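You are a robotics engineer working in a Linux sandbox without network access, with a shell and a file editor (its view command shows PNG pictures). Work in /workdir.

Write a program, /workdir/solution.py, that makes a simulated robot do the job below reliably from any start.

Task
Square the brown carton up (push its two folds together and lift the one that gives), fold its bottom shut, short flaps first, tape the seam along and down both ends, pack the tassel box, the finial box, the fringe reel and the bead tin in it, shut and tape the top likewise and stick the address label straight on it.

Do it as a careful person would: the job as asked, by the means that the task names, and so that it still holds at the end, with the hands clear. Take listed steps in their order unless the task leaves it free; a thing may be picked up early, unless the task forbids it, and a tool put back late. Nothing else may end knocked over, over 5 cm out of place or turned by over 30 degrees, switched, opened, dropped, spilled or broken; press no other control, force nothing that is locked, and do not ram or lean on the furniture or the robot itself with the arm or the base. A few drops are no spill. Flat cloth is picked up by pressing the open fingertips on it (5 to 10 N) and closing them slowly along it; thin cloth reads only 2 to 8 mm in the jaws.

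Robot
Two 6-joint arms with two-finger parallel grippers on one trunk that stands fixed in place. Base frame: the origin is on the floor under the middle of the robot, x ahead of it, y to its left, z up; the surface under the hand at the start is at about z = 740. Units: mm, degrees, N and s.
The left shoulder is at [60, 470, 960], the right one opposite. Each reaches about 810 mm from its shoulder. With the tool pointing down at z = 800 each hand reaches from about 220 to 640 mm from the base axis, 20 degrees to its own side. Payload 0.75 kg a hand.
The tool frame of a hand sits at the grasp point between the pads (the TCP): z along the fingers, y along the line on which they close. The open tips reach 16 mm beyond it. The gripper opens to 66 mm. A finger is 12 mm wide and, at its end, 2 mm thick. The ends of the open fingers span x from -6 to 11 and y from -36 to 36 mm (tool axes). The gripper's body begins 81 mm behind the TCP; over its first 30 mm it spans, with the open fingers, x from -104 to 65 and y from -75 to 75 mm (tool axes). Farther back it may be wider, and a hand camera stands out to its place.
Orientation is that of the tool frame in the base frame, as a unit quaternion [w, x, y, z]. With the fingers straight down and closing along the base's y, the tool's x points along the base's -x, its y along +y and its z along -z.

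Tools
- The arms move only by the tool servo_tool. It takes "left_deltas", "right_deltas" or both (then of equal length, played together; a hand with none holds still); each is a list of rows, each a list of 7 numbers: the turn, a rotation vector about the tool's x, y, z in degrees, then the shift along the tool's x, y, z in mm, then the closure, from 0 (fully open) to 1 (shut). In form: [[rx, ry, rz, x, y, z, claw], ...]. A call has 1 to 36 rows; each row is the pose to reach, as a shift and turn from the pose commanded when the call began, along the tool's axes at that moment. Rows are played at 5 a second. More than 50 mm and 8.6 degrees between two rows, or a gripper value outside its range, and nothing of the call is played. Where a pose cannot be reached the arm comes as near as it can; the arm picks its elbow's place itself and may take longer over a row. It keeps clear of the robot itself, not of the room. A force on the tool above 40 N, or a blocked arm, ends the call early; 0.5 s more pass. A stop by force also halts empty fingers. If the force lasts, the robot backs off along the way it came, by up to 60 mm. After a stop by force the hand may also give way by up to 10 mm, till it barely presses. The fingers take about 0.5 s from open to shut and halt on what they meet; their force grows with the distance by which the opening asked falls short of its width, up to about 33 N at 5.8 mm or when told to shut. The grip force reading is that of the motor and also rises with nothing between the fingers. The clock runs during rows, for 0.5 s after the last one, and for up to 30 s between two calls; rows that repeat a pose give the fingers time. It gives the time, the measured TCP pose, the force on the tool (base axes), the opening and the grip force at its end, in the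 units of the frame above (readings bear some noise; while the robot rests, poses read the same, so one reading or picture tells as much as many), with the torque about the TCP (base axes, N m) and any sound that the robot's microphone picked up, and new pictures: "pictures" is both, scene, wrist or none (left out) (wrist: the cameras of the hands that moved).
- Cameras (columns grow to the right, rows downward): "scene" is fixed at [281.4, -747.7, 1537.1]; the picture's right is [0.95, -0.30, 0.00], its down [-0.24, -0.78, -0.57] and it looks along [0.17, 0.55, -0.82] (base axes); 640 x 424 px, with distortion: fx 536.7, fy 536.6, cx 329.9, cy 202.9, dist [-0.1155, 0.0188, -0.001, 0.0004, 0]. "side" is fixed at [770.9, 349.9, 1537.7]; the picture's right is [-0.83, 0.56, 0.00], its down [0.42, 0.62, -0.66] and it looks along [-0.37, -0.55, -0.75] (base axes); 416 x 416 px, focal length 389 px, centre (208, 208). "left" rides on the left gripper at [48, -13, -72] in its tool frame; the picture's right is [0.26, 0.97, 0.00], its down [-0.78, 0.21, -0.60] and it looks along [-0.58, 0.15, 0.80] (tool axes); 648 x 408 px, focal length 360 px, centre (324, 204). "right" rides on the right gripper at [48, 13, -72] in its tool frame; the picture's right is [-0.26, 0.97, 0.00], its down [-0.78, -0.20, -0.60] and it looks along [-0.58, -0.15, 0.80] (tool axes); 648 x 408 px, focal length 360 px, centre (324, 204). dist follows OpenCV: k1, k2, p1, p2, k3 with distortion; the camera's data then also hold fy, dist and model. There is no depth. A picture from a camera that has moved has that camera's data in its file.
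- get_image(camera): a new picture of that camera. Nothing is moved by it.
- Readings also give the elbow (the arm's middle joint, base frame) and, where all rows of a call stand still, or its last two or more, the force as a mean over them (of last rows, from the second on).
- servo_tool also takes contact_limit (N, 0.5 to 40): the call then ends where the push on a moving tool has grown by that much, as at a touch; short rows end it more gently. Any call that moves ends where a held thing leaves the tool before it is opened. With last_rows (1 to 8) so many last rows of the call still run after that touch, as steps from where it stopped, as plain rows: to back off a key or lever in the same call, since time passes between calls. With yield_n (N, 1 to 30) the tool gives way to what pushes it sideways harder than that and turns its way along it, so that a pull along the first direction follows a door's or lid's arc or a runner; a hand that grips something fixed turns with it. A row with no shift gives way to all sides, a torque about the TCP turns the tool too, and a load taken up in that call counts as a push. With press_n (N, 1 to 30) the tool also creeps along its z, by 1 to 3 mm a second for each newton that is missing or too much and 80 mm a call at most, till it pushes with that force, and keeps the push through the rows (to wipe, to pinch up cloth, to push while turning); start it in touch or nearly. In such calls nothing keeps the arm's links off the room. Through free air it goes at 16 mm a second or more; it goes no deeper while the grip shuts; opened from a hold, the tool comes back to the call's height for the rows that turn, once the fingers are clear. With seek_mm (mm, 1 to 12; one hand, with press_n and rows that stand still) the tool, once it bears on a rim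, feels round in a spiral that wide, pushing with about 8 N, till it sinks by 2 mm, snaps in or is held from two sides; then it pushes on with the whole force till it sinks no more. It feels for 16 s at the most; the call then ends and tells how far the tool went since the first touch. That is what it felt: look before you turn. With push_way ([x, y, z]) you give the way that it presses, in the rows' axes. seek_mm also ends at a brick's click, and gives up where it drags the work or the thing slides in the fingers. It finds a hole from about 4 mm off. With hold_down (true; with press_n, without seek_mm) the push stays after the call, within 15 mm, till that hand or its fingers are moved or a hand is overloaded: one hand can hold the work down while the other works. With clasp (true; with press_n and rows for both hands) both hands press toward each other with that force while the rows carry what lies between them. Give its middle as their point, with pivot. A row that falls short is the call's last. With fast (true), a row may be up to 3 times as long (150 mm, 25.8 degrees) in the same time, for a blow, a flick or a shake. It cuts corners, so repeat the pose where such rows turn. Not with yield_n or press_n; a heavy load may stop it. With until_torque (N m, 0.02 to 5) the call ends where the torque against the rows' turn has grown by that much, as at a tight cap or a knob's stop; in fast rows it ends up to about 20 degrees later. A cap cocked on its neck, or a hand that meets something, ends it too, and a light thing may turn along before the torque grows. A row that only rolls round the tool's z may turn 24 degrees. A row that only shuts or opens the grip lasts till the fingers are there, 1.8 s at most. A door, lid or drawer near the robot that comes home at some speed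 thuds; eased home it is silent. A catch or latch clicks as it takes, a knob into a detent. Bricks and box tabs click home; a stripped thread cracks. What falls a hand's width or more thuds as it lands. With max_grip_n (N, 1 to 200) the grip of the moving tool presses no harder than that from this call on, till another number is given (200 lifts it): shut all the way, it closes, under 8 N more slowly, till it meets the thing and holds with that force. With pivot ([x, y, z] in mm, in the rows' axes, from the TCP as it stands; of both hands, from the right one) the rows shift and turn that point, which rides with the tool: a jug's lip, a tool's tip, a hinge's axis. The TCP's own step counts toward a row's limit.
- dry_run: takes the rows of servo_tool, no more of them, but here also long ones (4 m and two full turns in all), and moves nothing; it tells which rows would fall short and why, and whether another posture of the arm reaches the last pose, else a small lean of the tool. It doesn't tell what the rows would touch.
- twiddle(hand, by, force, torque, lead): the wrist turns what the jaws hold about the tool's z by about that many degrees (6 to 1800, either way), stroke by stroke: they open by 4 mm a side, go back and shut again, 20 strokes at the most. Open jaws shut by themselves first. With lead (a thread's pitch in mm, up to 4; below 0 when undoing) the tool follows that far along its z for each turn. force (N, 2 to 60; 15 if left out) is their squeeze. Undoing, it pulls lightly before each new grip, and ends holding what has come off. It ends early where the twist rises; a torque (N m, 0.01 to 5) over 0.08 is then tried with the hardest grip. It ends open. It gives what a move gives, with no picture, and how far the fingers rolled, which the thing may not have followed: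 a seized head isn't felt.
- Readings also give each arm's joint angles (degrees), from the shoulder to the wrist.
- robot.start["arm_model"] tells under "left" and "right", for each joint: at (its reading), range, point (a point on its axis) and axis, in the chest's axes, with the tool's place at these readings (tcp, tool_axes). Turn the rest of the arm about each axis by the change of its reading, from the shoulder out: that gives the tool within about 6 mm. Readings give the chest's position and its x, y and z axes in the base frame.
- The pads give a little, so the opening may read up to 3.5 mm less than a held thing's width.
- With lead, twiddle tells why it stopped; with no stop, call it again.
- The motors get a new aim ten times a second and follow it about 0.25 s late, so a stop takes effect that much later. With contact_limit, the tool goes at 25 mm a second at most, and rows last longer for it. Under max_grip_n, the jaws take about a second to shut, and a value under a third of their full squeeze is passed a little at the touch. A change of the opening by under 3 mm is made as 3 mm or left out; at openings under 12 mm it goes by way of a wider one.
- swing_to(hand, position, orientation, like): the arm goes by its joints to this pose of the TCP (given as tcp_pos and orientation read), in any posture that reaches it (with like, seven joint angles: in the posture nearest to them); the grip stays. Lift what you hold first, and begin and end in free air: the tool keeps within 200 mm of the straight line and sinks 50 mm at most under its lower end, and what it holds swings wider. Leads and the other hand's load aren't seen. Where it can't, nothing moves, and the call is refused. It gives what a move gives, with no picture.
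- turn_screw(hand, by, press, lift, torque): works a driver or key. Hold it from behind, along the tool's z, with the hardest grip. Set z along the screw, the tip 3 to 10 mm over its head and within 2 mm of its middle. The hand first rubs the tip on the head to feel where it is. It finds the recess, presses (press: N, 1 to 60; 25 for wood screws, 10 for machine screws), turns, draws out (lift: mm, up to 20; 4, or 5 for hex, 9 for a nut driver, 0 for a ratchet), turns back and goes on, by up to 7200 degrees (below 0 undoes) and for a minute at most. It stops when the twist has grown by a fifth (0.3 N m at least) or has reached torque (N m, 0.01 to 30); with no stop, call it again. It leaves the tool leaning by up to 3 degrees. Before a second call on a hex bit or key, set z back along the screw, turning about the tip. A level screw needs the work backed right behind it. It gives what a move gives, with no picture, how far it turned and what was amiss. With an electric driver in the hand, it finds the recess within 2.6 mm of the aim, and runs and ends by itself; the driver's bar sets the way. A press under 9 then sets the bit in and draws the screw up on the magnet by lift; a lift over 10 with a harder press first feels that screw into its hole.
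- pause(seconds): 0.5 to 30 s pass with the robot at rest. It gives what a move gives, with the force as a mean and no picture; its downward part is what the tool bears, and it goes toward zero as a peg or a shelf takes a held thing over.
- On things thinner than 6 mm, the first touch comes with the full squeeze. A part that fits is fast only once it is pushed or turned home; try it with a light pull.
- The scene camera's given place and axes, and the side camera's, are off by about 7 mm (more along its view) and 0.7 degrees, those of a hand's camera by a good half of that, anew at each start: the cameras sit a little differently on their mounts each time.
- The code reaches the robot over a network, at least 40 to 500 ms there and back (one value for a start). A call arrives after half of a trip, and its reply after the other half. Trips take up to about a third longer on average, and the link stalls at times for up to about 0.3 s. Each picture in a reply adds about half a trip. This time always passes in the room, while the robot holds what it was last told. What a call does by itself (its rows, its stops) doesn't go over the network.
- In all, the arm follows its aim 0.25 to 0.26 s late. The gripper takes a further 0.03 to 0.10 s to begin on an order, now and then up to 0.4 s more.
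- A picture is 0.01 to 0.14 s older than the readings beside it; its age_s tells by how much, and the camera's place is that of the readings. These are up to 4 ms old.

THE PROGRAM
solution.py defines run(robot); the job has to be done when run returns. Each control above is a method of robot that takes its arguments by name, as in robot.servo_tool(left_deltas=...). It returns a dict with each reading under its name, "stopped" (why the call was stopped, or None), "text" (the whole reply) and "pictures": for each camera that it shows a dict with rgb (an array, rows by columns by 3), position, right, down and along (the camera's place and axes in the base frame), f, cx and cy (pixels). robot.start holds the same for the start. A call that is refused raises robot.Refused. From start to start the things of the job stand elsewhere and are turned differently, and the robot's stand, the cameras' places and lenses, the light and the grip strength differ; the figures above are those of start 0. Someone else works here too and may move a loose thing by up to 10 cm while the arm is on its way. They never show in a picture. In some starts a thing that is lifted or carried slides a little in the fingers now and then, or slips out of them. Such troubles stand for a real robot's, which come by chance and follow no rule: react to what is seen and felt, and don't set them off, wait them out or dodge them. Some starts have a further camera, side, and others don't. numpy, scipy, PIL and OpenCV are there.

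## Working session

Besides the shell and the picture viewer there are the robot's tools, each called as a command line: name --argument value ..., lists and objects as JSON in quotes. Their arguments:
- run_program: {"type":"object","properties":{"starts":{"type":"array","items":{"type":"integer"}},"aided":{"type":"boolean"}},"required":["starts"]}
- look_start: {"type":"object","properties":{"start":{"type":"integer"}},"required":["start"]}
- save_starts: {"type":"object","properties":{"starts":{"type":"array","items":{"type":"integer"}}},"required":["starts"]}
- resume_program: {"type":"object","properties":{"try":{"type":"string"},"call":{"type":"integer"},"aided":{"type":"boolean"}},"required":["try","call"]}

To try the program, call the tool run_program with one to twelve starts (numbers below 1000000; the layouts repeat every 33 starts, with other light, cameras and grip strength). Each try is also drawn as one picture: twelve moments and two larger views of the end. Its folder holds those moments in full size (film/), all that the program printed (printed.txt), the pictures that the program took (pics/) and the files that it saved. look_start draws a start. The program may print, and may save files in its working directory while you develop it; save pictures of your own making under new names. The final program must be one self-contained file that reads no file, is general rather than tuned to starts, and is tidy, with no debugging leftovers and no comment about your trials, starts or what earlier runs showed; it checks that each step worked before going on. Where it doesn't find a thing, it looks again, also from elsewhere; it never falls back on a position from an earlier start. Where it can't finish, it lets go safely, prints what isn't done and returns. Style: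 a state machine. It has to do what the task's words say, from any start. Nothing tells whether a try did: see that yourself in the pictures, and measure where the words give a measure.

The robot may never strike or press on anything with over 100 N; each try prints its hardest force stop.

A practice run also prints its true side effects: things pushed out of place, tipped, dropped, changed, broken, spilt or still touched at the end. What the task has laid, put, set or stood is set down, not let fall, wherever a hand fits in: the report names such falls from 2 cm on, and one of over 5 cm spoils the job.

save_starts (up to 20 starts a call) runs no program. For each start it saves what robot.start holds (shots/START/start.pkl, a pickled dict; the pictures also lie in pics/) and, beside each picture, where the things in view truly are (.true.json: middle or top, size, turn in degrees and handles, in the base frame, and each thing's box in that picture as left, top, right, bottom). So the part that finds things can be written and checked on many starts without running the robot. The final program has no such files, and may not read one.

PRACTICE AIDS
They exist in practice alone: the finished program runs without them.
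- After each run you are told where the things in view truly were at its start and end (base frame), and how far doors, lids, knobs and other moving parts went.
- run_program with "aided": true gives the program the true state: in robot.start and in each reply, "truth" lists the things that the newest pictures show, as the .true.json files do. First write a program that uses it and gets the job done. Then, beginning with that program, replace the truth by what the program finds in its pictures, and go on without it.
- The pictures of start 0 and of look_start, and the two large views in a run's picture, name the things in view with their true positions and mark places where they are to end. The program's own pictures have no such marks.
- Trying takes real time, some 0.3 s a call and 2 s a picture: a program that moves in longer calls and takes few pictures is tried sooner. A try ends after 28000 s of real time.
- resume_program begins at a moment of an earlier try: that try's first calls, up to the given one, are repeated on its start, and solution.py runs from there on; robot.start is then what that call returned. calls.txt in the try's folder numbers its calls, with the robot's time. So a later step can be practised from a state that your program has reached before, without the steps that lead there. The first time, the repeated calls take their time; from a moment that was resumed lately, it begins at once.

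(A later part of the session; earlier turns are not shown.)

run_program --starts '[252,256,257,258,259,260,261,262,263,264,265,266]'

```text
start 252: the program ran to its end; ended at 880 s after 361 calls; force stops 0; side effects: none; picture: runs/104_start252/film.png
truly, at the start (base frame, mm): brown carton middle [438.0, -93.0, 742.0], turned -85.0 degrees; tassel box middle [400.0, 105.0, 755.0], turned -61.0 degrees; brown carton inside top [394.0, -97.0, 828.0], turned -85.0 degrees; finial box middle [382.0, 303.0, 757.0], turned -83.0 degrees; fringe reel middle [528.0, 102.0, 759.0], turned -174.0 degrees; bead tin middle [486.0, 220.0, 757.0], turned 124.0 degrees; address label middle [598.0, 219.0, 815.0], turned -76.0 degrees; brown carton left bottom flap middle [345.0, -66.0, 749.0], turned to 0.0 degrees (shut 90.0, open 0.0); brown carton front bottom flap middle [345.0, -102.0, 742.0], turned to 0.0 degrees (shut 90.0, open 0.0); brown carton left wall middle [435.0, -58.0, 749.0], turned to 2.0 degrees (shut 90.0, open 0.0); brown carton back bottom flap middle [361.0, -271.0, 752.0], turned to 0.0 degrees (shut 90.0, open 0.0); brown carton back wall middle [454.0, -262.0, 752.0], turned to 178.0 degrees (shut 90.0, open 0.0); brown carton left top flap middle [525.0, -49.0, 749.0], turned to 0.0 degrees (shut 90.0, open 0.0); brown carton right bottom flap middle [368.0, -305.0, 745.0], turned to -0.0 degrees (shut 90.0, open 0.0); brown carton front top flap middle [532.0, -84.0, 742.0], turned to 0.0 degrees (shut 90.0, open 0.0); label feeder middle [624.0, 226.0, 777.0], turned -76.0 degrees
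truly, at the end (base frame, mm): brown carton middle [456.0, -91.0, 792.0], turned -42.0 degrees; tassel box middle [426.0, -125.0, 762.0], turned -45.0 degrees; brown carton inside top [399.0, -156.0, 748.0], turned -42.0 degrees; finial box middle [372.0, -182.0, 763.0], turned -43.0 degrees; fringe reel middle [431.0, -118.0, 796.0], turned 155.0 degrees; bead tin middle [372.0, -180.0, 797.0], turned 115.0 degrees; address label middle [414.0, -118.0, 845.0], turned -133.0 degrees; brown carton back top flap middle [366.0, -185.0, 843.0], turned to 90.2 degrees (shut 90.0, open 0.0); brown carton right top flap middle [456.0, -206.0, 839.0], turned to 90.0 degrees (shut 90.0, open 0.0); brown carton back wall middle [337.0, -217.0, 792.0], turned to 88.3 degrees (shut 90.0, open 0.0); red tape gun middle [545.0, -459.0, 769.0], turned 13.0 degrees; brown carton right wall middle [487.0, -236.0, 792.0], turned to 91.7 degrees (shut 90.0, open 0.0); brown carton front top flap middle [428.0, -124.0, 843.0], turned to 90.3 degrees (shut 90.0, open 0.0); label feeder middle [624.0, 226.0, 777.0], turned -76.0 degrees; brown carton left top flap middle [337.0, -103.0, 838.0], turned to 91.5 degrees (shut 90.0, open 0.0); brown carton back bottom flap middle [366.0, -185.0, 742.0], turned to 90.0 degrees (shut 90.0, open 0.0)
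truly, parts that move: brown carton left bottom flap turns from 90 (shut) to 0 (open) degrees: 0 at the start, 0 to 167.6 on the way, 89.7 at the end; brown carton front bottom flap turns from 90 (shut) to 0 (open) degrees: 0 at the start, 0 to 90.3 on the way, 90 at the end; brown carton left wall turns from 90 (shut) to 0 (open) degrees: 2 at the start, 2 to 135 on the way, 91.7 at the end; brown carton back bottom flap turns from 90 (shut) to 0 (open) degrees: 0 at the start, 0 to 90.3 on the way, 90 at the end; brown carton back wall turns from 90 (shut) to 0 (open) degrees: 178 at the start, 45 to 178 on the way, 88.3 at the end; brown carton left top flap turns from 90 (shut) to 0 (open) degrees: 0 at the start, 0 to 167.7 on the way, 91.5 at the end; brown carton right bottom flap turns from 90 (shut) to 0 (open) degrees: -0 at the start, -0 to 159.5 on the way, 89.7 at the end; brown carton front top flap turns from 90 (shut) to 0 (open) degrees: 0 at the start, -0.2 to 90.3 on the way, 90.3 at the end

start 256: the program ran to its end; ended at 892 s after 399 calls; force stops 0; side effects: none; picture: runs/104_start256/film.png
truly, at the start (base frame, mm): brown carton middle [499.0, -219.0, 742.0], turned -82.0 degrees; tassel box middle [427.0, -44.0, 755.0], turned 4.0 degrees; brown carton inside top [455.0, -225.0, 828.0], turned -82.0 degrees; finial box middle [363.0, 68.0, 757.0], turned -5.0 degrees; fringe reel middle [467.0, 58.0, 759.0], turned -42.0 degrees; bead tin middle [448.0, 163.0, 757.0], turned 58.0 degrees; address label middle [568.0, 107.0, 815.0], turned -94.0 degrees; brown carton front bottom flap middle [406.0, -231.0, 742.0], turned to 0.0 degrees (shut 90.0, open 0.0); brown carton left bottom flap middle [405.0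, -196.0, 749.0], turned to 0.0 degrees (shut 90.0, open 0.0); brown carton back bottom flap middle [429.0, -400.0, 752.0], turned to 0.0 degrees (shut 90.0, open 0.0); brown carton left wall middle [495.0, -184.0, 749.0], turned to 2.0 degrees (shut 90.0, open 0.0); brown carton back wall middle [522.0, -387.0, 752.0], turned to 178.0 degrees (shut 90.0, open 0.0); brown carton right bottom flap middle [437.0, -434.0, 745.0], turned to -0.0 degrees (shut 90.0, open 0.0); brown carton right wall middle [526.0, -422.0, 745.0], turned to 2.0 degrees (shut 90.0, open 0.0); brown carton left top flap middle [584.0, -172.0, 749.0], turned to 0.0 degrees (shut 90.0, open 0.0); brown carton front top flap middle [592.0, -206.0, 742.0], turned to 0.0 degrees (shut 90.0, open 0.0)
truly, at the end (base frame, mm): brown carton middle [443.0, -93.0, 792.0], turned -41.0 degrees; tassel box middle [407.0, -132.0, 762.0], turned 137.0 degrees; brown carton inside top [385.0, -158.0, 748.0], turned -41.0 degrees; finial box middle [358.0, -187.0, 763.0], turned -42.0 degrees; fringe reel middle [415.0, -120.0, 796.0], turned -67.0 degrees; bead tin middle [358.0, -184.0, 797.0], turned 63.0 degrees; address label middle [402.0, -119.0, 845.0], turned -132.0 degrees; brown carton back top flap middle [353.0, -188.0, 843.0], turned to 90.2 degrees (shut 90.0, open 0.0); brown carton right top flap middle [444.0, -208.0, 839.0], turned to 90.0 degrees (shut 90.0, open 0.0); brown carton back wall middle [325.0, -220.0, 792.0], turned to 88.6 degrees (shut 90.0, open 0.0); brown carton right wall middle [475.0, -237.0, 792.0], turned to 91.4 degrees (shut 90.0, open 0.0); brown carton front top flap middle [414.0, -125.0, 843.0], turned to 90.3 degrees (shut 90.0, open 0.0); brown carton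 left top flap middle [324.0, -106.0, 838.0], turned to 91.1 degrees (shut 90.0, open 0.0); brown carton back bottom flap middle [353.0, -188.0, 742.0], turned to 90.0 degrees (shut 90.0, open 0.0)
truly, parts that move: brown carton front bottom flap turns from 90 (shut) to 0 (open) degrees: 0 at the start, 0 to 90.3 on the way, 90 at the end; brown carton left bottom flap turns from 90 (shut) to 0 (open) degrees: 0 at the start, 0 to 167.4 on the way, 89.7 at the end; brown carton back bottom flap turns from 90 (shut) to 0 (open) degrees: 0 at the start, 0 to 90.3 on the way, 90 at the end; brown carton left wall turns from 90 (shut) to 0 (open) degrees: 2 at the start, 2 to 135 on the way, 91.4 at the end; brown carton back wall turns from 90 (shut) to 0 (open) degrees: 178 at the start, 45 to 178 on the way, 88.6 at the end; brown carton right bottom flap turns from 90 (shut) to 0 (open) degrees: -0 at the start, -0 to 159.3 on the way, 89.7 at the end; brown carton right wall turns from 90 (shut) to 0 (open) degrees: 2 at the start, 2 to 135 on the way, 91.4 at the end; brown carton left top flap turns from 90 (shut) to 0 (open) degrees: 0 at the start, 0 to 167.4 on the way, 91.1 at the end

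start 257: the program ran to its end; ended at 976 s after 352 calls; force stops 0; side effects: none; picture: runs/104_start257/film.png
truly, at the start (base frame, mm): brown carton middle [427.0, -145.0, 742.0], turned -72.0 degrees; tassel box middle [332.0, 132.0, 755.0], turned 83.0 degrees; brown carton inside top [385.0, -159.0, 828.0], turned -72.0 degrees; finial box middle [415.0, 180.0, 757.0], turned -78.0 degrees; fringe reel middle [423.0, 72.0, 759.0], turned -78.0 degrees; bead tin middle [374.0, 295.0, 757.0], turned -62.0 degrees; address label middle [576.0, 162.0, 815.0], turned -78.0 degrees; brown carton left bottom flap middle [331.0, -139.0, 749.0], turned to 0.0 degrees (shut 90.0, open 0.0); brown carton front bottom flap middle [338.0, -174.0, 742.0], turned to 0.0 degrees (shut 90.0, open 0.0); brown carton left wall middle [416.0, -112.0, 749.0], turned to 2.0 degrees (shut 90.0, open 0.0); brown carton left top flap middle [502.0, -84.0, 749.0], turned to 0.0 degrees (shut 90.0, open 0.0); brown carton front top flap middle [516.0, -117.0, 742.0], turned to 0.0 degrees (shut 90.0, open 0.0); brown carton back bottom flap middle [390.0, -336.0, 752.0], turned to 0.0 degrees (shut 90.0, open 0.0); brown carton back wall middle [479.0, -307.0, 752.0], turned to 178.0 degrees (shut 90.0, open 0.0); brown carton right bottom flap middle [404.0, -368.0, 745.0], turned to -0.0 degrees (shut 90.0, open 0.0); brown carton right wall middle [490.0, -341.0, 745.0], turned to 2.0 degrees (shut 90.0, open 0.0)
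truly, at the end (base frame, mm): brown carton middle [453.0, -93.0, 792.0], turned -46.0 degrees; tassel box middle [417.0, -127.0, 762.0], turned 132.0 degrees; brown carton inside top [391.0, -154.0, 748.0], turned -46.0 degrees; finial box middle [362.0, -180.0, 763.0], turned 138.0 degrees; fringe reel middle [423.0, -123.0, 796.0], turned -85.0 degrees; bead tin middle [360.0, -179.0, 797.0], turned -109.0 degrees; address label middle [410.0, -118.0, 845.0], turned -136.0 degrees; brown carton right top flap middle [445.0, -207.0, 839.0], turned to 90.1 degrees (shut 90.0, open 0.0); brown carton back top flap middle [356.0, -180.0, 843.0], turned to 90.3 degrees (shut 90.0, open 0.0); brown carton right wall middle [474.0, -239.0, 792.0], turned to 91.8 degrees (shut 90.0, open 0.0); brown carton back wall middle [325.0, -211.0, 792.0], turned to 88.2 degrees (shut 90.0, open 0.0); brown carton front top flap middle [422.0, -123.0, 843.0], turned to 90.3 degrees (shut 90.0, open 0.0); red tape gun middle [581.0, -531.0, 769.0], turned 15.0 degrees; label feeder middle [601.0, 167.0, 777.0], turned -78.0 degrees; brown carton left top flap middle [333.0, -97.0, 837.0], turned to 92.8 degrees (shut 90.0, open 0.0); brown carton back bottom flap middle [356.0, -180.0, 742.0], turned to 90.0 degrees (shut 90.0, open 0.0)
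truly, parts that move: brown carton left bottom flap turns from 90 (shut) to 0 (open) degrees: 0 at the start, 0 to 167.6 on the way, 89.7 at the end; brown carton front bottom flap turns from 90 (shut) to 0 (open) degrees: 0 at the start, 0 to 90.3 on the way, 90 at the end; brown carton left wall turns from 90 (shut) to 0 (open) degrees: 2 at the start, 2 to 135 on the way, 91.8 at the end; brown carton left top flap turns from 90 (shut) to 0 (open) degrees: 0 at the start, 0 to 167.8 on the way, 92.8 at the end; brown carton front top flap turns from 90 (shut) to 0 (open) degrees: 0 at the start, 0 to 90.3 on the way, 90.3 at the end; brown carton back bottom flap turns from 90 (shut) to 0 (open) degrees: 0 at the start, 0 to 90.3 on the way, 90 at the end; brown carton back wall turns from 90 (shut) to 0 (open) degrees: 178 at the start, 45 to 178 on the way, 88.2 at the end; brown carton right bottom flap turns from 90 (shut) to 0 (open) degrees: -0 at the start, -0 to 159.2 on the way, 89.7 at the end

start 258: the program ran to its end; ended at 1035 s after 449 calls; force stops 0; side effects: none; picture: runs/104_start258/film.png
truly, at the start (base frame, mm): brown carton middle [485.0, -65.0, 742.0], turned -90.0 degrees; tassel box middle [370.0, 140.0, 755.0], turned -2.0 degrees; brown carton inside top [440.0, -65.0, 828.0], turned -90.0 degrees; finial box middle [375.0, 242.0, 757.0], turned 161.0 degrees; fringe reel middle [391.0, 317.0, 759.0], turned 93.0 degrees; bead tin middle [496.0, 156.0, 757.0], turned -42.0 degrees; address label middle [590.0, 180.0, 815.0], turned -90.0 degrees; brown carton front bottom flap middle [391.0, -65.0, 742.0], turned to 0.0 degrees (shut 90.0, open 0.0); brown carton left bottom flap middle [395.0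, -30.0, 749.0], turned to 0.0 degrees (shut 90.0, open 0.0); brown carton back bottom flap middle [391.0, -235.0, 752.0], turned to 0.0 degrees (shut 90.0, open 0.0); brown carton left wall middle [485.0, -30.0, 749.0], turned to 2.0 degrees (shut 90.0, open 0.0); brown carton back wall middle [485.0, -235.0, 752.0], turned to 178.0 degrees (shut 90.0, open 0.0); brown carton left top flap middle [575.0, -30.0, 749.0], turned to 0.0 degrees (shut 90.0, open 0.0); brown carton front top flap middle [579.0, -65.0, 742.0], turned to 0.0 degrees (shut 90.0, open 0.0); brown carton back top flap middle [579.0, -235.0, 752.0], turned to 0.0 degrees (shut 90.0, open 0.0); label feeder middle [616.0, 180.0, 777.0], turned -90.0 degrees
truly, at the end (base frame, mm): brown carton middle [448.0, -93.0, 792.0], turned -46.0 degrees; brown carton inside top [386.0, -154.0, 748.0], turned -46.0 degrees; fringe reel middle [419.0, -123.0, 796.0], turned 27.0 degrees; bead tin middle [356.0, -179.0, 797.0], turned -77.0 degrees; address label middle [403.0, -119.0, 845.0], turned -136.0 degrees; brown carton right top flap middle [440.0, -208.0, 839.0], turned to 90.0 degrees (shut 90.0, open 0.0); brown carton back top flap middle [352.0, -181.0, 843.0], turned to 90.3 degrees (shut 90.0, open 0.0); red tape gun middle [515.0, -486.0, 769.0], turned 6.0 degrees; brown carton back wall middle [321.0, -211.0, 792.0], turned to 88.7 degrees (shut 90.0, open 0.0); brown carton right wall middle [470.0, -239.0, 792.0], turned to 91.3 degrees (shut 90.0, open 0.0); brown carton front top flap middle [417.0, -123.0, 843.0], turned to 90.3 degrees (shut 90.0, open 0.0); label feeder middle [616.0, 180.0, 777.0], turned -90.0 degrees; brown carton left top flap middle [329.0, -97.0, 838.0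], turned to 91.1 degrees (shut 90.0, open 0.0); brown carton back bottom flap middle [352.0, -181.0, 742.0], turned to 90.0 degrees (shut 90.0, open 0.0)
truly, parts that move: brown carton front bottom flap turns from 90 (shut) to 0 (open) degrees: 0 at the start, 0 to 90.3 on the way, 90 at the end; brown carton left bottom flap turns from 90 (shut) to 0 (open) degrees: 0 at the start, 0 to 167.6 on the way, 89.7 at the end; brown carton back bottom flap turns from 90 (shut) to 0 (open) degrees: 0 at the start, 0 to 90.3 on the way, 90 at the end; brown carton left wall turns from 90 (shut) to 0 (open) degrees: 2 at the start, 2 to 135 on the way, 91.3 at the end; brown carton back wall turns from 90 (shut) to 0 (open) degrees: 178 at the start, 45 to 178 on the way, 88.7 at the end; brown carton left top flap turns from 90 (shut) to 0 (open) degrees: 0 at the start, 0 to 167.3 on the way, 91.1 at the end; brown carton front top flap turns from 90 (shut) to 0 (open) degrees: 0 at the start, 0 to 90.3 on the way, 90.3 at the end; brown carton back top flap turns from 90 (shut) to 0 (open) degrees: 0 at the start, -3.4 to 90.3 on the way, 90.3 at the end

start 259: the program ran to its end; ended at 984 s after 397 calls; force stops 0; side effects: none; picture: runs/104_start259/film.png
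truly, at the start (base frame, mm): brown carton middle [403.0, -65.0, 742.0], turned -101.0 degrees; tassel box middle [431.0, 427.0, 755.0], turned -74.0 degrees; brown carton inside top [359.0, -56.0, 828.0], turned -101.0 degrees; finial box middle [323.0, 230.0, 757.0], turned 92.0 degrees; fringe reel middle [439.0, 157.0, 759.0], turned -64.0 degrees; bead tin middle [446.0, 307.0, 757.0], turned -159.0 degrees; address label middle [555.0, 230.0, 815.0], turned -110.0 degrees; brown carton left bottom flap middle [322.0, -12.0, 749.0], turned to 0.0 degrees (shut 90.0, open 0.0); brown carton front bottom flap middle [311.0, -46.0, 742.0], turned to 0.0 degrees (shut 90.0, open 0.0); brown carton left wall middle [410.0, -30.0, 749.0], turned to 2.0 degrees (shut 90.0, open 0.0); brown carton back bottom flap middle [277.0, -212.0, 752.0], turned to 0.0 degrees (shut 90.0, open 0.0); brown carton back wall middle [369.0, -231.0, 752.0], turned to 178.0 degrees (shut 90.0, open 0.0); brown carton left top flap middle [498.0, -48.0, 749.0], turned to 0.0 degrees (shut 90.0, open 0.0); brown carton front top flap middle [495.0, -83.0, 742.0], turned to 0.0 degrees (shut 90.0, open 0.0); brown carton right bottom flap middle [274.0, -247.0, 745.0], turned to -0.0 degrees (shut 90.0, open 0.0); brown carton right wall middle [362.0, -266.0, 745.0], turned to 2.0 degrees (shut 90.0, open 0.0)
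truly, at the end (base frame, mm): brown carton middle [447.0, -78.0, 792.0], turned -45.0 degrees; tassel box middle [417.0, -110.0, 762.0], turned -47.0 degrees; brown carton inside top [386.0, -140.0, 748.0], turned -45.0 degrees; finial box middle [362.0, -163.0, 763.0], turned 136.0 degrees; fringe reel middle [420.0, -104.0, 796.0], turned -142.0 degrees; bead tin middle [354.0, -162.0, 797.0], turned 171.0 degrees; address label middle [406.0, -101.0, 845.0], turned -135.0 degrees; red tape gun middle [421.0, -462.0, 769.0], turned 4.0 degrees; brown carton right top flap middle [442.0, -192.0, 839.0], turned to 90.0 degrees (shut 90.0, open 0.0); brown carton back top flap middle [352.0, -168.0, 843.0], turned to 90.2 degrees (shut 90.0, open 0.0); brown carton back wall middle [322.0, -198.0, 792.0], turned to 88.4 degrees (shut 90.0, open 0.0); brown carton right wall middle [471.0, -224.0, 792.0], turned to 91.6 degrees (shut 90.0, open 0.0); label feeder middle [579.0, 222.0, 777.0], turned -110.0 degrees; brown carton front top flap middle [417.0, -109.0, 843.0], turned to 90.3 degrees (shut 90.0, open 0.0); brown carton right bottom flap middle [442.0, -192.0, 745.0], turned to 89.7 degrees (shut 90.0, open 0.0); brown carton left top flap middle [328.0, -84.0, 838.0], turned to 91.8 degrees (shut 90.0, open 0.0)
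truly, parts that move: brown carton left bottom flap turns from 90 (shut) to 0 (open) degrees: 0 at the start, 0 to 167.6 on the way, 89.7 at the end; brown carton front bottom flap turns from 90 (shut) to 0 (open) degrees: 0 at the start, 0 to 90.3 on the way, 90 at the end; brown carton left wall turns from 90 (shut) to 0 (open) degrees: 2 at the start, 2 to 135 on the way, 91.6 at the end; brown carton back bottom flap turns from 90 (shut) to 0 (open) degrees: 0 at the start, 0 to 90.3 on the way, 90 at the end; brown carton back wall turns from 90 (shut) to 0 (open) degrees: 178 at the start, 45 to 178 on the way, 88.4 at the end; brown carton left top flap turns from 90 (shut) to 0 (open) degrees: 0 at the start, 0 to 167.8 on the way, 91.8 at the end; brown carton front top flap turns from 90 (shut) to 0 (open) degrees: 0 at the start, 0 to 90.3 on the way, 90.3 at the end; brown carton right bottom flap turns from 90 (shut) to 0 (open) degrees: -0 at the start, -0 to 159.6 on the way, 89.7 at the end

start 260: the program ran to its end; ended at 921 s after 376 calls; force stops 0; side effects: none; picture: runs/104_start260/film.png
truly, at the start (base frame, mm): brown carton middle [480.0, -251.0, 742.0], turned -94.0 degrees; tassel box middle [322.0, -16.0, 755.0], turned -108.0 degrees; brown carton inside top [435.0, -248.0, 828.0], turned -94.0 degrees; finial box middle [421.0, 93.0, 757.0], turned -32.0 degrees; fringe reel middle [488.0, -47.0, 759.0], turned -94.0 degrees; bead tin middle [423.0, 197.0, 757.0], turned -37.0 degrees; address label middle [516.0, 68.0, 815.0], turned -86.0 degrees; brown carton left bottom flap middle [392.0, -210.0, 749.0], turned to 0.0 degrees (shut 90.0, open 0.0); brown carton front bottom flap middle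 [386.0, -245.0, 742.0], turned to 0.0 degrees (shut 90.0, open 0.0); brown carton left wall middle [482.0, -216.0, 749.0], turned to 2.0 degrees (shut 90.0, open 0.0); label feeder middle [542.0, 70.0, 777.0], turned -86.0 degrees; brown carton back bottom flap middle [375.0, -414.0, 752.0], turned to 0.0 degrees (shut 90.0, open 0.0); brown carton back wall middle [469.0, -421.0, 752.0], turned to 178.0 degrees (shut 90.0, open 0.0); brown carton right bottom flap middle [376.0, -450.0, 745.0], turned to -0.0 degrees (shut 90.0, open 0.0); brown carton left top flap middle [572.0, -222.0, 749.0], turned to 0.0 degrees (shut 90.0, open 0.0); brown carton front top flap middle [573.0, -257.0, 742.0], turned to 0.0 degrees (shut 90.0, open 0.0)
truly, at the end (base frame, mm): brown carton middle [461.0, -99.0, 792.0], turned -41.0 degrees; tassel box middle [429.0, -139.0, 762.0], turned -42.0 degrees; brown carton inside top [404.0, -165.0, 748.0], turned -41.0 degrees; finial box middle [378.0, -195.0, 763.0], turned -39.0 degrees; fringe reel middle [434.0, -128.0, 796.0], turned -146.0 degrees; bead tin middle [376.0, -192.0, 797.0], turned -48.0 degrees; address label middle [422.0, -127.0, 845.0], turned -131.0 degrees; brown carton back top flap middle [372.0, -195.0, 843.0], turned to 90.3 degrees (shut 90.0, open 0.0); brown carton right top flap middle [463.0, -214.0, 839.0], turned to 90.1 degrees (shut 90.0, open 0.0); brown carton back wall middle [344.0, -228.0, 792.0], turned to 88.7 degrees (shut 90.0, open 0.0); brown carton right wall middle [494.0, -243.0, 792.0], turned to 91.3 degrees (shut 90.0, open 0.0); brown carton front top flap middle [432.0, -132.0, 843.0], turned to 90.3 degrees (shut 90.0, open 0.0); brown carton left top flap middle [342.0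, -113.0, 838.0], turned to 91.4 degrees (shut 90.0, open 0.0); red tape gun middle [546.0, -663.0, 769.0], turned -9.0 degrees; brown carton back bottom flap middle [372.0, -195.0, 742.0], turned to 90.0 degrees (shut 90.0, open 0.0); label feeder middle [542.0, 70.0, 777.0], turned -86.0 degrees
truly, parts that move: brown carton left bottom flap turns from 90 (shut) to 0 (open) degrees: 0 at the start, 0 to 167.3 on the way, 89.7 at the end; brown carton front bottom flap turns from 90 (shut) to 0 (open) degrees: 0 at the start, 0 to 90.3 on the way, 90 at the end; brown carton left wall turns from 90 (shut) to 0 (open) degrees: 2 at the start, 2 to 135 on the way, 91.3 at the end; brown carton back bottom flap turns from 90 (shut) to 0 (open) degrees: 0 at the start, 0 to 90.3 on the way, 90 at the end; brown carton back wall turns from 90 (shut) to 0 (open) degrees: 178 at the start, 45 to 178 on the way, 88.7 at the end; brown carton right bottom flap turns from 90 (shut) to 0 (open) degrees: -0 at the start, -0 to 158.9 on the way, 89.7 at the end; brown carton left top flap turns from 90 (shut) to 0 (open) degrees: 0 at the start, 0 to 167.3 on the way, 91.4 at the end; brown carton front top flap turns from 90 (shut) to 0 (open) degrees: 0 at the start, 0 to 90.3 on the way, 90.3 at the end

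start 261: the program ran to its end; ended at 1036 s after 436 calls; force stops 0; side effects: none; picture: runs/104_start261/film.png
truly, at the start (base frame, mm): brown carton middle [507.0, -44.0, 742.0], turned -97.0 degrees; tassel box middle [316.0, 107.0, 755.0], turned 5.0 degrees; brown carton inside top [462.0, -38.0, 828.0], turned -97.0 degrees; finial box middle [303.0, 250.0, 757.0], turned 81.0 degrees; fringe reel middle [420.0, 164.0, 759.0], turned -91.0 degrees; bead tin middle [430.0, 266.0, 757.0], turned 96.0 degrees; address label middle [525.0, 174.0, 815.0], turned -89.0 degrees; label feeder middle [551.0, 174.0, 777.0], turned -89.0 degrees; brown carton front bottom flap middle [414.0, -32.0, 742.0], turned to 0.0 degrees (shut 90.0, open 0.0); brown carton left bottom flap middle [422.0, 2.0, 749.0], turned to 0.0 degrees (shut 90.0, open 0.0); brown carton back bottom flap middle [392.0, -200.0, 752.0], turned to 0.0 degrees (shut 90.0, open 0.0); brown carton right bottom flap middle [392.0, -236.0, 745.0], turned to -0.0 degrees (shut 90.0, open 0.0); brown carton left wall middle [511.0, -9.0, 749.0], turned to 2.0 degrees (shut 90.0, open 0.0); brown carton back wall middle [485.0, -212.0, 752.0], turned to 178.0 degrees (shut 90.0, open 0.0); brown carton right wall middle [481.0, -247.0, 745.0], turned to 2.0 degrees (shut 90.0, open 0.0); brown carton left top flap middle [600.0, -20.0, 749.0], turned to 0.0 degrees (shut 90.0, open 0.0)
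truly, at the end (base frame, mm): brown carton middle [444.0, -101.0, 792.0], turned -49.0 degrees; tassel box middle [404.0, -134.0, 762.0], turned -49.0 degrees; brown carton inside top [378.0, -158.0, 748.0], turned -49.0 degrees; finial box middle [349.0, -183.0, 763.0], turned 132.0 degrees; fringe reel middle [412.0, -125.0, 796.0], turned -128.0 degrees; bead tin middle [349.0, -179.0, 797.0], turned 80.0 degrees; address label middle [402.0, -119.0, 845.0], turned -139.0 degrees; brown carton right top flap middle [429.0, -215.0, 839.0], turned to 90.0 degrees (shut 90.0, open 0.0); red tape gun middle [440.0, -533.0, 769.0], turned -19.0 degrees; brown carton back top flap middle [342.0, -183.0, 843.0], turned to 90.2 degrees (shut 90.0, open 0.0); brown carton right wall middle [456.0, -248.0, 792.0], turned to 91.4 degrees (shut 90.0, open 0.0); brown carton back wall middle [310.0, -211.0, 792.0], turned to 88.6 degrees (shut 90.0, open 0.0); label feeder middle [551.0, 174.0, 777.0], turned -89.0 degrees; brown carton front top flap middle [411.0, -129.0, 843.0], turned to 90.3 degrees (shut 90.0, open 0.0); brown carton left top flap middle [324.0, -97.0, 838.0], turned to 91.4 degrees (shut 90.0, open 0.0); brown carton back bottom flap middle [342.0, -183.0, 742.0], turned to 90.0 degrees (shut 90.0, open 0.0)
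truly, parts that move: brown carton front bottom flap turns from 90 (shut) to 0 (open) degrees: 0 at the start, 0 to 90.3 on the way, 90 at the end; brown carton left bottom flap turns from 90 (shut) to 0 (open) degrees: 0 at the start, 0 to 167.5 on the way, 89.7 at the end; brown carton back bottom flap turns from 90 (shut) to 0 (open) degrees: 0 at the start, 0 to 90.3 on the way, 90 at the end; brown carton right bottom flap turns from 90 (shut) to 0 (open) degrees: -0 at the start, -0 to 159.4 on the way, 89.7 at the end; brown carton left wall turns from 90 (shut) to 0 (open) degrees: 2 at the start, 2 to 135 on the way, 91.4 at the end; brown carton back wall turns from 90 (shut) to 0 (open) degrees: 178 at the start, 45 to 178 on the way, 88.6 at the end; brown carton right wall turns from 90 (shut) to 0 (open) degrees: 2 at the start, 2 to 135 on the way, 91.4 at the end; brown carton left top flap turns from 90 (shut) to 0 (open) degrees: 0 at the start, 0 to 167.5 on the way, 91.4 at the end

start 262: the program ran to its end; ended at 800 s after 349 calls; force stops 0; side effects: none; picture: runs/104_start262/film.png
truly, at the start (base frame, mm): brown carton middle [428.0, -144.0, 742.0], turned -85.0 degrees; tassel box middle [311.0, 47.0, 755.0], turned -23.0 degrees; brown carton inside top [383.0, -148.0, 828.0], turned -85.0 degrees; finial box middle [301.0, 194.0, 757.0], turned -118.0 degrees; fringe reel middle [439.0, 64.0, 759.0], turned -104.0 degrees; bead tin middle [424.0, 171.0, 757.0], turned 61.0 degrees; address label middle [544.0, 152.0, 815.0], turned -117.0 degrees; brown carton left bottom flap middle [335.0, -117.0, 749.0], turned to 0.0 degrees (shut 90.0, open 0.0); brown carton front bottom flap middle [334.0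, -152.0, 742.0], turned to 0.0 degrees (shut 90.0, open 0.0); brown carton left wall middle [425.0, -109.0, 749.0], turned to 2.0 degrees (shut 90.0, open 0.0); brown carton back bottom flap middle [349.0, -321.0, 752.0], turned to 0.0 degrees (shut 90.0, open 0.0); label feeder middle [567.0, 141.0, 777.0], turned -117.0 degrees; brown carton back wall middle [442.0, -313.0, 752.0], turned to 178.0 degrees (shut 90.0, open 0.0); brown carton right bottom flap middle [356.0, -356.0, 745.0], turned to -0.0 degrees (shut 90.0, open 0.0); brown carton left top flap middle [514.0, -101.0, 749.0], turned to 0.0 degrees (shut 90.0, open 0.0); brown carton front top flap middle [521.0, -136.0, 742.0], turned to 0.0 degrees (shut 90.0, open 0.0)
truly, at the end (base frame, mm): brown carton middle [451.0, -104.0, 792.0], turned -44.0 degrees; tassel box middle [422.0, -138.0, 762.0], turned -49.0 degrees; brown carton inside top [391.0, -166.0, 748.0], turned -44.0 degrees; finial box middle [363.0, -192.0, 763.0], turned -44.0 degrees; fringe reel middle [420.0, -132.0, 796.0], turned -103.0 degrees; bead tin middle [361.0, -191.0, 797.0], turned 64.0 degrees; address label middle [407.0, -130.0, 845.0], turned -134.0 degrees; brown carton right top flap middle [446.0, -218.0, 839.0], turned to 90.0 degrees (shut 90.0, open 0.0); brown carton back top flap middle [357.0, -194.0, 843.0], turned to 90.3 degrees (shut 90.0, open 0.0); brown carton back wall middle [327.0, -225.0, 792.0], turned to 88.7 degrees (shut 90.0, open 0.0); brown carton right wall middle [476.0, -249.0, 792.0], turned to 91.3 degrees (shut 90.0, open 0.0); red tape gun middle [519.0, -565.0, 769.0], turned 2.0 degrees; brown carton front top flap middle [421.0, -134.0, 843.0], turned to 90.3 degrees (shut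 90.0, open 0.0); label feeder middle [567.0, 141.0, 777.0], turned -117.0 degrees; brown carton right bottom flap middle [446.0, -218.0, 745.0], turned to 89.7 degrees (shut 90.0, open 0.0); brown carton left top flap middle [332.0, -110.0, 838.0], turned to 91.3 degrees (shut 90.0, open 0.0)
truly, parts that move: brown carton left bottom flap turns from 90 (shut) to 0 (open) degrees: 0 at the start, 0 to 167.9 on the way, 89.7 at the end; brown carton front bottom flap turns from 90 (shut) to 0 (open) degrees: 0 at the start, 0 to 90.3 on the way, 90 at the end; brown carton left wall turns from 90 (shut) to 0 (open) degrees: 2 at the start, 2 to 135 on the way, 91.3 at the end; brown carton back bottom flap turns from 90 (shut) to 0 (open) degrees: 0 at the start, 0 to 90.3 on the way, 90 at the end; brown carton back wall turns from 90 (shut) to 0 (open) degrees: 178 at the start, 45 to 178 on the way, 88.7 at the end; brown carton right bottom flap turns from 90 (shut) to 0 (open) degrees: -0 at the start, -0 to 159.1 on the way, 89.7 at the end; brown carton left top flap turns from 90 (shut) to 0 (open) degrees: 0 at the start, 0 to 167.7 on the way, 91.3 at the end; brown carton front top flap turns from 90 (shut) to 0 (open) degrees: 0 at the start, 0 to 90.3 on the way, 90.3 at the end

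start 263: the program ran to its end; ended at 902 s after 362 calls; force stops 0; side effects: none; picture: runs/104_start263/film.png
truly, at the start (base frame, mm): brown carton middle [469.0, -81.0, 742.0], turned -73.0 degrees; tassel box middle [358.0, 127.0, 755.0], turned -145.0 degrees; brown carton inside top [426.0, -93.0, 828.0], turned -73.0 degrees; finial box middle [411.0, 263.0, 757.0], turned 36.0 degrees; fringe reel middle [462.0, 104.0, 759.0], turned 85.0 degrees; bead tin middle [556.0, 189.0, 757.0], turned -138.0 degrees; address label middle [643.0, 112.0, 815.0], turned -89.0 degrees; brown carton left bottom flap middle [373.0, -73.0, 749.0], turned to 0.0 degrees (shut 90.0, open 0.0); brown carton front bottom flap middle [379.0, -107.0, 742.0], turned to 0.0 degrees (shut 90.0, open 0.0); brown carton left wall middle [459.0, -47.0, 749.0], turned to 2.0 degrees (shut 90.0, open 0.0); brown carton back bottom flap middle [427.0, -270.0, 752.0], turned to 0.0 degrees (shut 90.0, open 0.0); brown carton left top flap middle [545.0, -21.0, 749.0], turned to 0.0 degrees (shut 90.0, open 0.0); brown carton right bottom flap middle [441.0, -303.0, 745.0], turned to -0.0 degrees (shut 90.0, open 0.0); brown carton front top flap middle [559.0, -54.0, 742.0], turned to 0.0 degrees (shut 90.0, open 0.0); brown carton back wall middle [517.0, -243.0, 752.0], turned to 178.0 degrees (shut 90.0, open 0.0); label feeder middle [669.0, 113.0, 777.0], turned -89.0 degrees
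truly, at the end (base frame, mm): brown carton middle [455.0, -103.0, 792.0], turned -42.0 degrees; tassel box middle [424.0, -141.0, 762.0], turned 133.0 degrees; brown carton inside top [396.0, -167.0, 748.0], turned -42.0 degrees; finial box middle [367.0, -195.0, 763.0], turned -43.0 degrees; fringe reel middle [423.0, -136.0, 796.0], turned 90.0 degrees; bead tin middle [364.0, -194.0, 797.0], turned -148.0 degrees; address label middle [412.0, -131.0, 845.0], turned -133.0 degrees; brown carton right top flap middle [453.0, -218.0, 839.0], turned to 90.0 degrees (shut 90.0, open 0.0); red tape gun middle [493.0, -505.0, 769.0], turned -18.0 degrees; brown carton back top flap middle [363.0, -196.0, 843.0], turned to 90.3 degrees (shut 90.0, open 0.0); brown carton back wall middle [334.0, -228.0, 792.0], turned to 88.4 degrees (shut 90.0, open 0.0); brown carton right wall middle [484.0, -248.0, 792.0], turned to 91.6 degrees (shut 90.0, open 0.0); brown carton front top flap middle [425.0, -135.0, 843.0], turned to 90.3 degrees (shut 90.0, open 0.0); brown carton left top flap middle [335.0, -113.0, 837.0], turned to 92.3 degrees (shut 90.0, open 0.0); brown carton back bottom flap middle [363.0, -196.0, 742.0], turned to 90.0 degrees (shut 90.0, open 0.0)
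truly, parts that move: brown carton left bottom flap turns from 90 (shut) to 0 (open) degrees: 0 at the start, 0 to 167.9 on the way, 89.7 at the end; brown carton front bottom flap turns from 90 (shut) to 0 (open) degrees: 0 at the start, 0 to 90.3 on the way, 90 at the end; brown carton left wall turns from 90 (shut) to 0 (open) degrees: 2 at the start, 2 to 135 on the way, 91.6 at the end; brown carton back bottom flap turns from 90 (shut) to 0 (open) degrees: 0 at the start, 0 to 90.3 on the way, 90 at the end; brown carton left top flap turns from 90 (shut) to 0 (open) degrees: 0 at the start, 0 to 167.8 on the way, 92.3 at the end; brown carton right bottom flap turns from 90 (shut) to 0 (open) degrees: -0 at the start, -0 to 158.9 on the way, 89.7 at the end; brown carton front top flap turns from 90 (shut) to 0 (open) degrees: 0 at the start, 0 to 90.3 on the way, 90.3 at the end; brown carton back wall turns from 90 (shut) to 0 (open) degrees: 178 at the start, 45 to 178 on the way, 88.4 at the end

start 264: the program ran to its end; ended at 865 s after 359 calls; force stops 0; side effects: none; picture: runs/104_start264/film.png
truly, at the start (base frame, mm): brown carton middle [435.0, -215.0, 742.0], turned -90.0 degrees; tassel box middle [320.0, -10.0, 755.0], turned -2.0 degrees; brown carton inside top [390.0, -215.0, 828.0], turned -90.0 degrees; finial box middle [403.0, 46.0, 757.0], turned 93.0 degrees; fringe reel middle [416.0, -36.0, 759.0], turned -8.0 degrees; bead tin middle [416.0, 168.0, 757.0], turned 120.0 degrees; address label middle [540.0, 30.0, 815.0], turned -90.0 degrees; brown carton back wall middle [435.0, -385.0, 752.0], turned to 178.0 degrees (shut 90.0, open 0.0); brown carton back bottom flap middle [341.0, -385.0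, 752.0], turned to 0.0 degrees (shut 90.0, open 0.0); brown carton right wall middle [435.0, -420.0, 745.0], turned to 2.0 degrees (shut 90.0, open 0.0); brown carton back top flap middle [529.0, -385.0, 752.0], turned to 0.0 degrees (shut 90.0, open 0.0); brown carton right bottom flap middle [345.0, -420.0, 745.0], turned to -0.0 degrees (shut 90.0, open 0.0); brown carton right top flap middle [525.0, -420.0, 745.0], turned to -0.0 degrees (shut 90.0, open 0.0); brown carton front bottom flap middle [341.0, -215.0, 742.0], turned to 0.0 degrees (shut 90.0, open 0.0); brown carton left wall middle [435.0, -180.0, 749.0], turned to 2.0 degrees (shut 90.0, open 0.0); brown carton left bottom flap middle [345.0, -180.0, 749.0], turned to 0.0 degrees (shut 90.0, open 0.0)
truly, at the end (base frame, mm): brown carton middle [455.0, -98.0, 792.0], turned -42.0 degrees; tassel box middle [426.0, -134.0, 762.0], turned -45.0 degrees; brown carton inside top [397.0, -162.0, 748.0], turned -42.0 degrees; finial box middle [370.0, -189.0, 763.0], turned 137.0 degrees; fringe reel middle [427.0, -129.0, 796.0], turned 9.0 degrees; bead tin middle [367.0, -190.0, 797.0], turned 122.0 degrees; address label middle [413.0, -126.0, 845.0], turned -133.0 degrees; brown carton right top flap middle [454.0, -213.0, 839.0], turned to 90.1 degrees (shut 90.0, open 0.0); brown carton back top flap middle [364.0, -192.0, 843.0], turned to 90.3 degrees (shut 90.0, open 0.0); brown carton back wall middle [335.0, -224.0, 792.0], turned to 88.7 degrees (shut 90.0, open 0.0); brown carton right wall middle [485.0, -243.0, 792.0], turned to 91.3 degrees (shut 90.0, open 0.0); red tape gun middle [461.0, -636.0, 769.0], turned 5.0 degrees; brown carton front top flap middle [426.0, -130.0, 843.0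], turned to 90.3 degrees (shut 90.0, open 0.0); brown carton left top flap middle [336.0, -109.0, 838.0], turned to 91.6 degrees (shut 90.0, open 0.0); brown carton right bottom flap middle [454.0, -213.0, 745.0], turned to 89.7 degrees (shut 90.0, open 0.0); brown carton back bottom flap middle [364.0, -192.0, 742.0], turned to 90.0 degrees (shut 90.0, open 0.0)
truly, parts that move: brown carton back wall turns from 90 (shut) to 0 (open) degrees: 178 at the start, 45 to 178 on the way, 88.7 at the end; brown carton back bottom flap turns from 90 (shut) to 0 (open) degrees: 0 at the start, 0 to 90.3 on the way, 90 at the end; brown carton right wall turns from 90 (shut) to 0 (open) degrees: 2 at the start, 2 to 135 on the way, 91.3 at the end; brown carton back top flap turns from 90 (shut) to 0 (open) degrees: 0 at the start, -4.3 to 90.4 on the way, 90.3 at the end; brown carton right bottom flap turns from 90 (shut) to 0 (open) degrees: -0 at the start, -0 to 159 on the way, 89.7 at the end; brown carton right top flap turns from 90 (shut) to 0 (open) degrees: -0 at the start, -0 to 158.6 on the way, 90.1 at the end; brown carton front bottom flap turns from 90 (shut) to 0 (open) degrees: 0 at the start, 0 to 90.3 on the way, 90 at the end; brown carton left wall turns from 90 (shut) to 0 (open) degrees: 2 at the start, 2 to 135 on the way, 91.3 at the end

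start 265: the program ran to its end; ended at 888 s after 365 calls; force stops 0; side effects: none; picture: runs/104_start265/film.png
truly, at the start (base frame, mm): brown carton middle [485.0, -115.0, 742.0], turned -90.0 degrees; tassel box middle [329.0, 63.0, 755.0], turned 105.0 degrees; brown carton inside top [440.0, -115.0, 828.0], turned -90.0 degrees; finial box middle [423.0, 146.0, 757.0], turned -171.0 degrees; fringe reel middle [537.0, 74.0, 759.0], turned 151.0 degrees; bead tin middle [382.0, 258.0, 757.0], turned -120.0 degrees; address label middle [531.0, 193.0, 815.0], turned -78.0 degrees; brown carton left bottom flap middle [395.0, -80.0, 749.0], turned to 0.0 degrees (shut 90.0, open 0.0); brown carton front bottom flap middle [391.0, -115.0, 742.0], turned to 0.0 degrees (shut 90.0, open 0.0); brown carton left wall middle [485.0, -80.0, 749.0], turned to 2.0 degrees (shut 90.0, open 0.0); brown carton back bottom flap middle [391.0, -285.0, 752.0], turned to 0.0 degrees (shut 90.0, open 0.0); brown carton back wall middle [485.0, -285.0, 752.0], turned to 178.0 degrees (shut 90.0, open 0.0); label feeder middle [556.0, 198.0, 777.0], turned -78.0 degrees; brown carton left top flap middle [575.0, -80.0, 749.0], turned to 0.0 degrees (shut 90.0, open 0.0); brown carton front top flap middle [579.0, -115.0, 742.0], turned to 0.0 degrees (shut 90.0, open 0.0); brown carton back top flap middle [579.0, -285.0, 752.0], turned to 0.0 degrees (shut 90.0, open 0.0)
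truly, at the end (base frame, mm): brown carton middle [449.0, -94.0, 792.0], turned -42.0 degrees; tassel box middle [419.0, -125.0, 762.0], turned 137.0 degrees; brown carton inside top [391.0, -159.0, 748.0], turned -42.0 degrees; finial box middle [366.0, -185.0, 763.0], turned 138.0 degrees; fringe reel middle [423.0, -121.0, 796.0], turned 85.0 degrees; bead tin middle [362.0, -186.0, 797.0], turned -107.0 degrees; address label middle [408.0, -119.0, 845.0], turned -133.0 degrees; brown carton right top flap middle [449.0, -209.0, 839.0], turned to 90.0 degrees (shut 90.0, open 0.0); brown carton back top flap middle [359.0, -188.0, 843.0], turned to 90.3 degrees (shut 90.0, open 0.0); brown carton back wall middle [330.0, -220.0, 792.0], turned to 88.4 degrees (shut 90.0, open 0.0); brown carton right wall middle [480.0, -239.0, 792.0], turned to 91.6 degrees (shut 90.0, open 0.0); label feeder middle [556.0, 198.0, 777.0], turned -78.0 degrees; red tape gun middle [566.0, -475.0, 769.0], turned 3.0 degrees; brown carton front top flap middle [420.0, -126.0, 843.0], turned to 90.3 degrees (shut 90.0, open 0.0); brown carton left top flap middle [330.0, -106.0, 838.0], turned to 91.6 degrees (shut 90.0, open 0.0); brown carton back bottom flap middle [359.0, -188.0, 742.0], turned to 90.0 degrees (shut 90.0, open 0.0)
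truly, parts that move: brown carton left bottom flap turns from 90 (shut) to 0 (open) degrees: 0 at the start, 0 to 167.3 on the way, 89.7 at the end; brown carton front bottom flap turns from 90 (shut) to 0 (open) degrees: 0 at the start, 0 to 90.3 on the way, 90 at the end; brown carton left wall turns from 90 (shut) to 0 (open) degrees: 2 at the start, 2 to 135 on the way, 91.6 at the end; brown carton back bottom flap turns from 90 (shut) to 0 (open) degrees: 0 at the start, 0 to 90.3 on the way, 90 at the end; brown carton back wall turns from 90 (shut) to 0 (open) degrees: 178 at the start, 45 to 178 on the way, 88.4 at the end; brown carton left top flap turns from 90 (shut) to 0 (open) degrees: 0 at the start, 0 to 167.8 on the way, 91.6 at the end; brown carton front top flap turns from 90 (shut) to 0 (open) degrees: 0 at the start, 0 to 90.3 on the way, 90.3 at the end; brown carton back top flap turns from 90 (shut) to 0 (open) degrees: 0 at the start, -4.3 to 90.3 on the way, 90.3 at the end

start 266: the program ran to its end; ended at 950 s after 464 calls; force stops 0; side effects: order gun on the floor; picture: runs/104_start266/film.png
truly, at the start (base frame, mm): brown carton middle [504.0, -187.0, 742.0], turned -100.0 degrees; tassel box middle [284.0, 7.0, 755.0], turned 96.0 degrees; brown carton inside top [460.0, -179.0, 828.0], turned -100.0 degrees; finial box middle [383.0, 15.0, 757.0], turned -130.0 degrees; fringe reel middle [376.0, 284.0, 759.0], turned -137.0 degrees; bead tin middle [343.0, 122.0, 757.0], turned 140.0 degrees; address label middle [510.0, 83.0, 815.0], turned -111.0 degrees; label feeder middle [534.0, 74.0, 777.0], turned -111.0 degrees; brown carton front bottom flap middle [412.0, -171.0, 742.0], turned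 to 0.0 degrees (shut 90.0, open 0.0); brown carton left bottom flap middle [422.0, -137.0, 749.0], turned to 0.0 degrees (shut 90.0, open 0.0); brown carton back bottom flap middle [382.0, -338.0, 752.0], turned to 0.0 degrees (shut 90.0, open 0.0); brown carton left wall middle [510.0, -152.0, 749.0], turned to 2.0 degrees (shut 90.0, open 0.0); brown carton right bottom flap middle [380.0, -373.0, 745.0], turned to -0.0 degrees (shut 90.0, open 0.0); brown carton back wall middle [475.0, -354.0, 752.0], turned to 178.0 degrees (shut 90.0, open 0.0); brown carton right wall middle [468.0, -389.0, 745.0], turned to 2.0 degrees (shut 90.0, open 0.0); brown carton left top flap middle [599.0, -168.0, 749.0], turned to 0.0 degrees (shut 90.0, open 0.0)
truly, at the end (base frame, mm): brown carton middle [449.0, -95.0, 792.0], turned -44.0 degrees; tassel box middle [417.0, -129.0, 762.0], turned 133.0 degrees; brown carton inside top [389.0, -157.0, 748.0], turned -44.0 degrees; finial box middle [364.0, -183.0, 763.0], turned 137.0 degrees; fringe reel middle [421.0, -121.0, 796.0], turned -120.0 degrees; bead tin middle [363.0, -181.0, 797.0], turned 141.0 degrees; address label middle [510.0, 83.0, 815.0], turned -111.0 degrees; brown carton back top flap middle [350.0, -193.0, 869.0], turned to 53.4 degrees (shut 90.0, open 0.0); brown carton right top flap middle [445.0, -210.0, 840.0], turned to 88.5 degrees (shut 90.0, open 0.0); brown carton back wall middle [326.0, -218.0, 792.0], turned to 88.7 degrees (shut 90.0, open 0.0); brown carton right wall middle [476.0, -240.0, 792.0], turned to 91.3 degrees (shut 90.0, open 0.0); brown carton front top flap middle [425.0, -120.0, 869.0], turned to 53.4 degrees (shut 90.0, open 0.0); brown carton left top flap middle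 [330.0, -103.0, 838.0], turned to 91.0 degrees (shut 90.0, open 0.0); brown carton back bottom flap middle [356.0, -186.0, 742.0], turned to 90.0 degrees (shut 90.0, open 0.0); brown carton right bottom flap middle [445.0, -210.0, 745.0], turned to 89.7 degrees (shut 90.0, open 0.0); brown carton left wall middle [299.0, -72.0, 792.0], turned to 91.3 degrees (shut 90.0, open 0.0)
truly, parts that move: brown carton front bottom flap turns from 90 (shut) to 0 (open) degrees: 0 at the start, 0 to 90.3 on the way, 90 at the end; brown carton left bottom flap turns from 90 (shut) to 0 (open) degrees: 0 at the start, 0 to 167.7 on the way, 89.7 at the end; brown carton back bottom flap turns from 90 (shut) to 0 (open) degrees: 0 at the start, 0 to 90.3 on the way, 90 at the end; brown carton left wall turns from 90 (shut) to 0 (open) degrees: 2 at the start, 2 to 135 on the way, 91.3 at the end; brown carton right bottom flap turns from 90 (shut) to 0 (open) degrees: -0 at the start, -0 to 159 on the way, 89.7 at the end; brown carton back wall turns from 90 (shut) to 0 (open) degrees: 178 at the start, 45 to 178 on the way, 88.7 at the end; brown carton right wall turns from 90 (shut) to 0 (open) degrees: 2 at the start, 2 to 135 on the way, 91.3 at the end; brown carton left top flap turns from 90 (shut) to 0 (open) degrees: 0 at the start, 0 to 167.1 on the way, 91 at the end
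```

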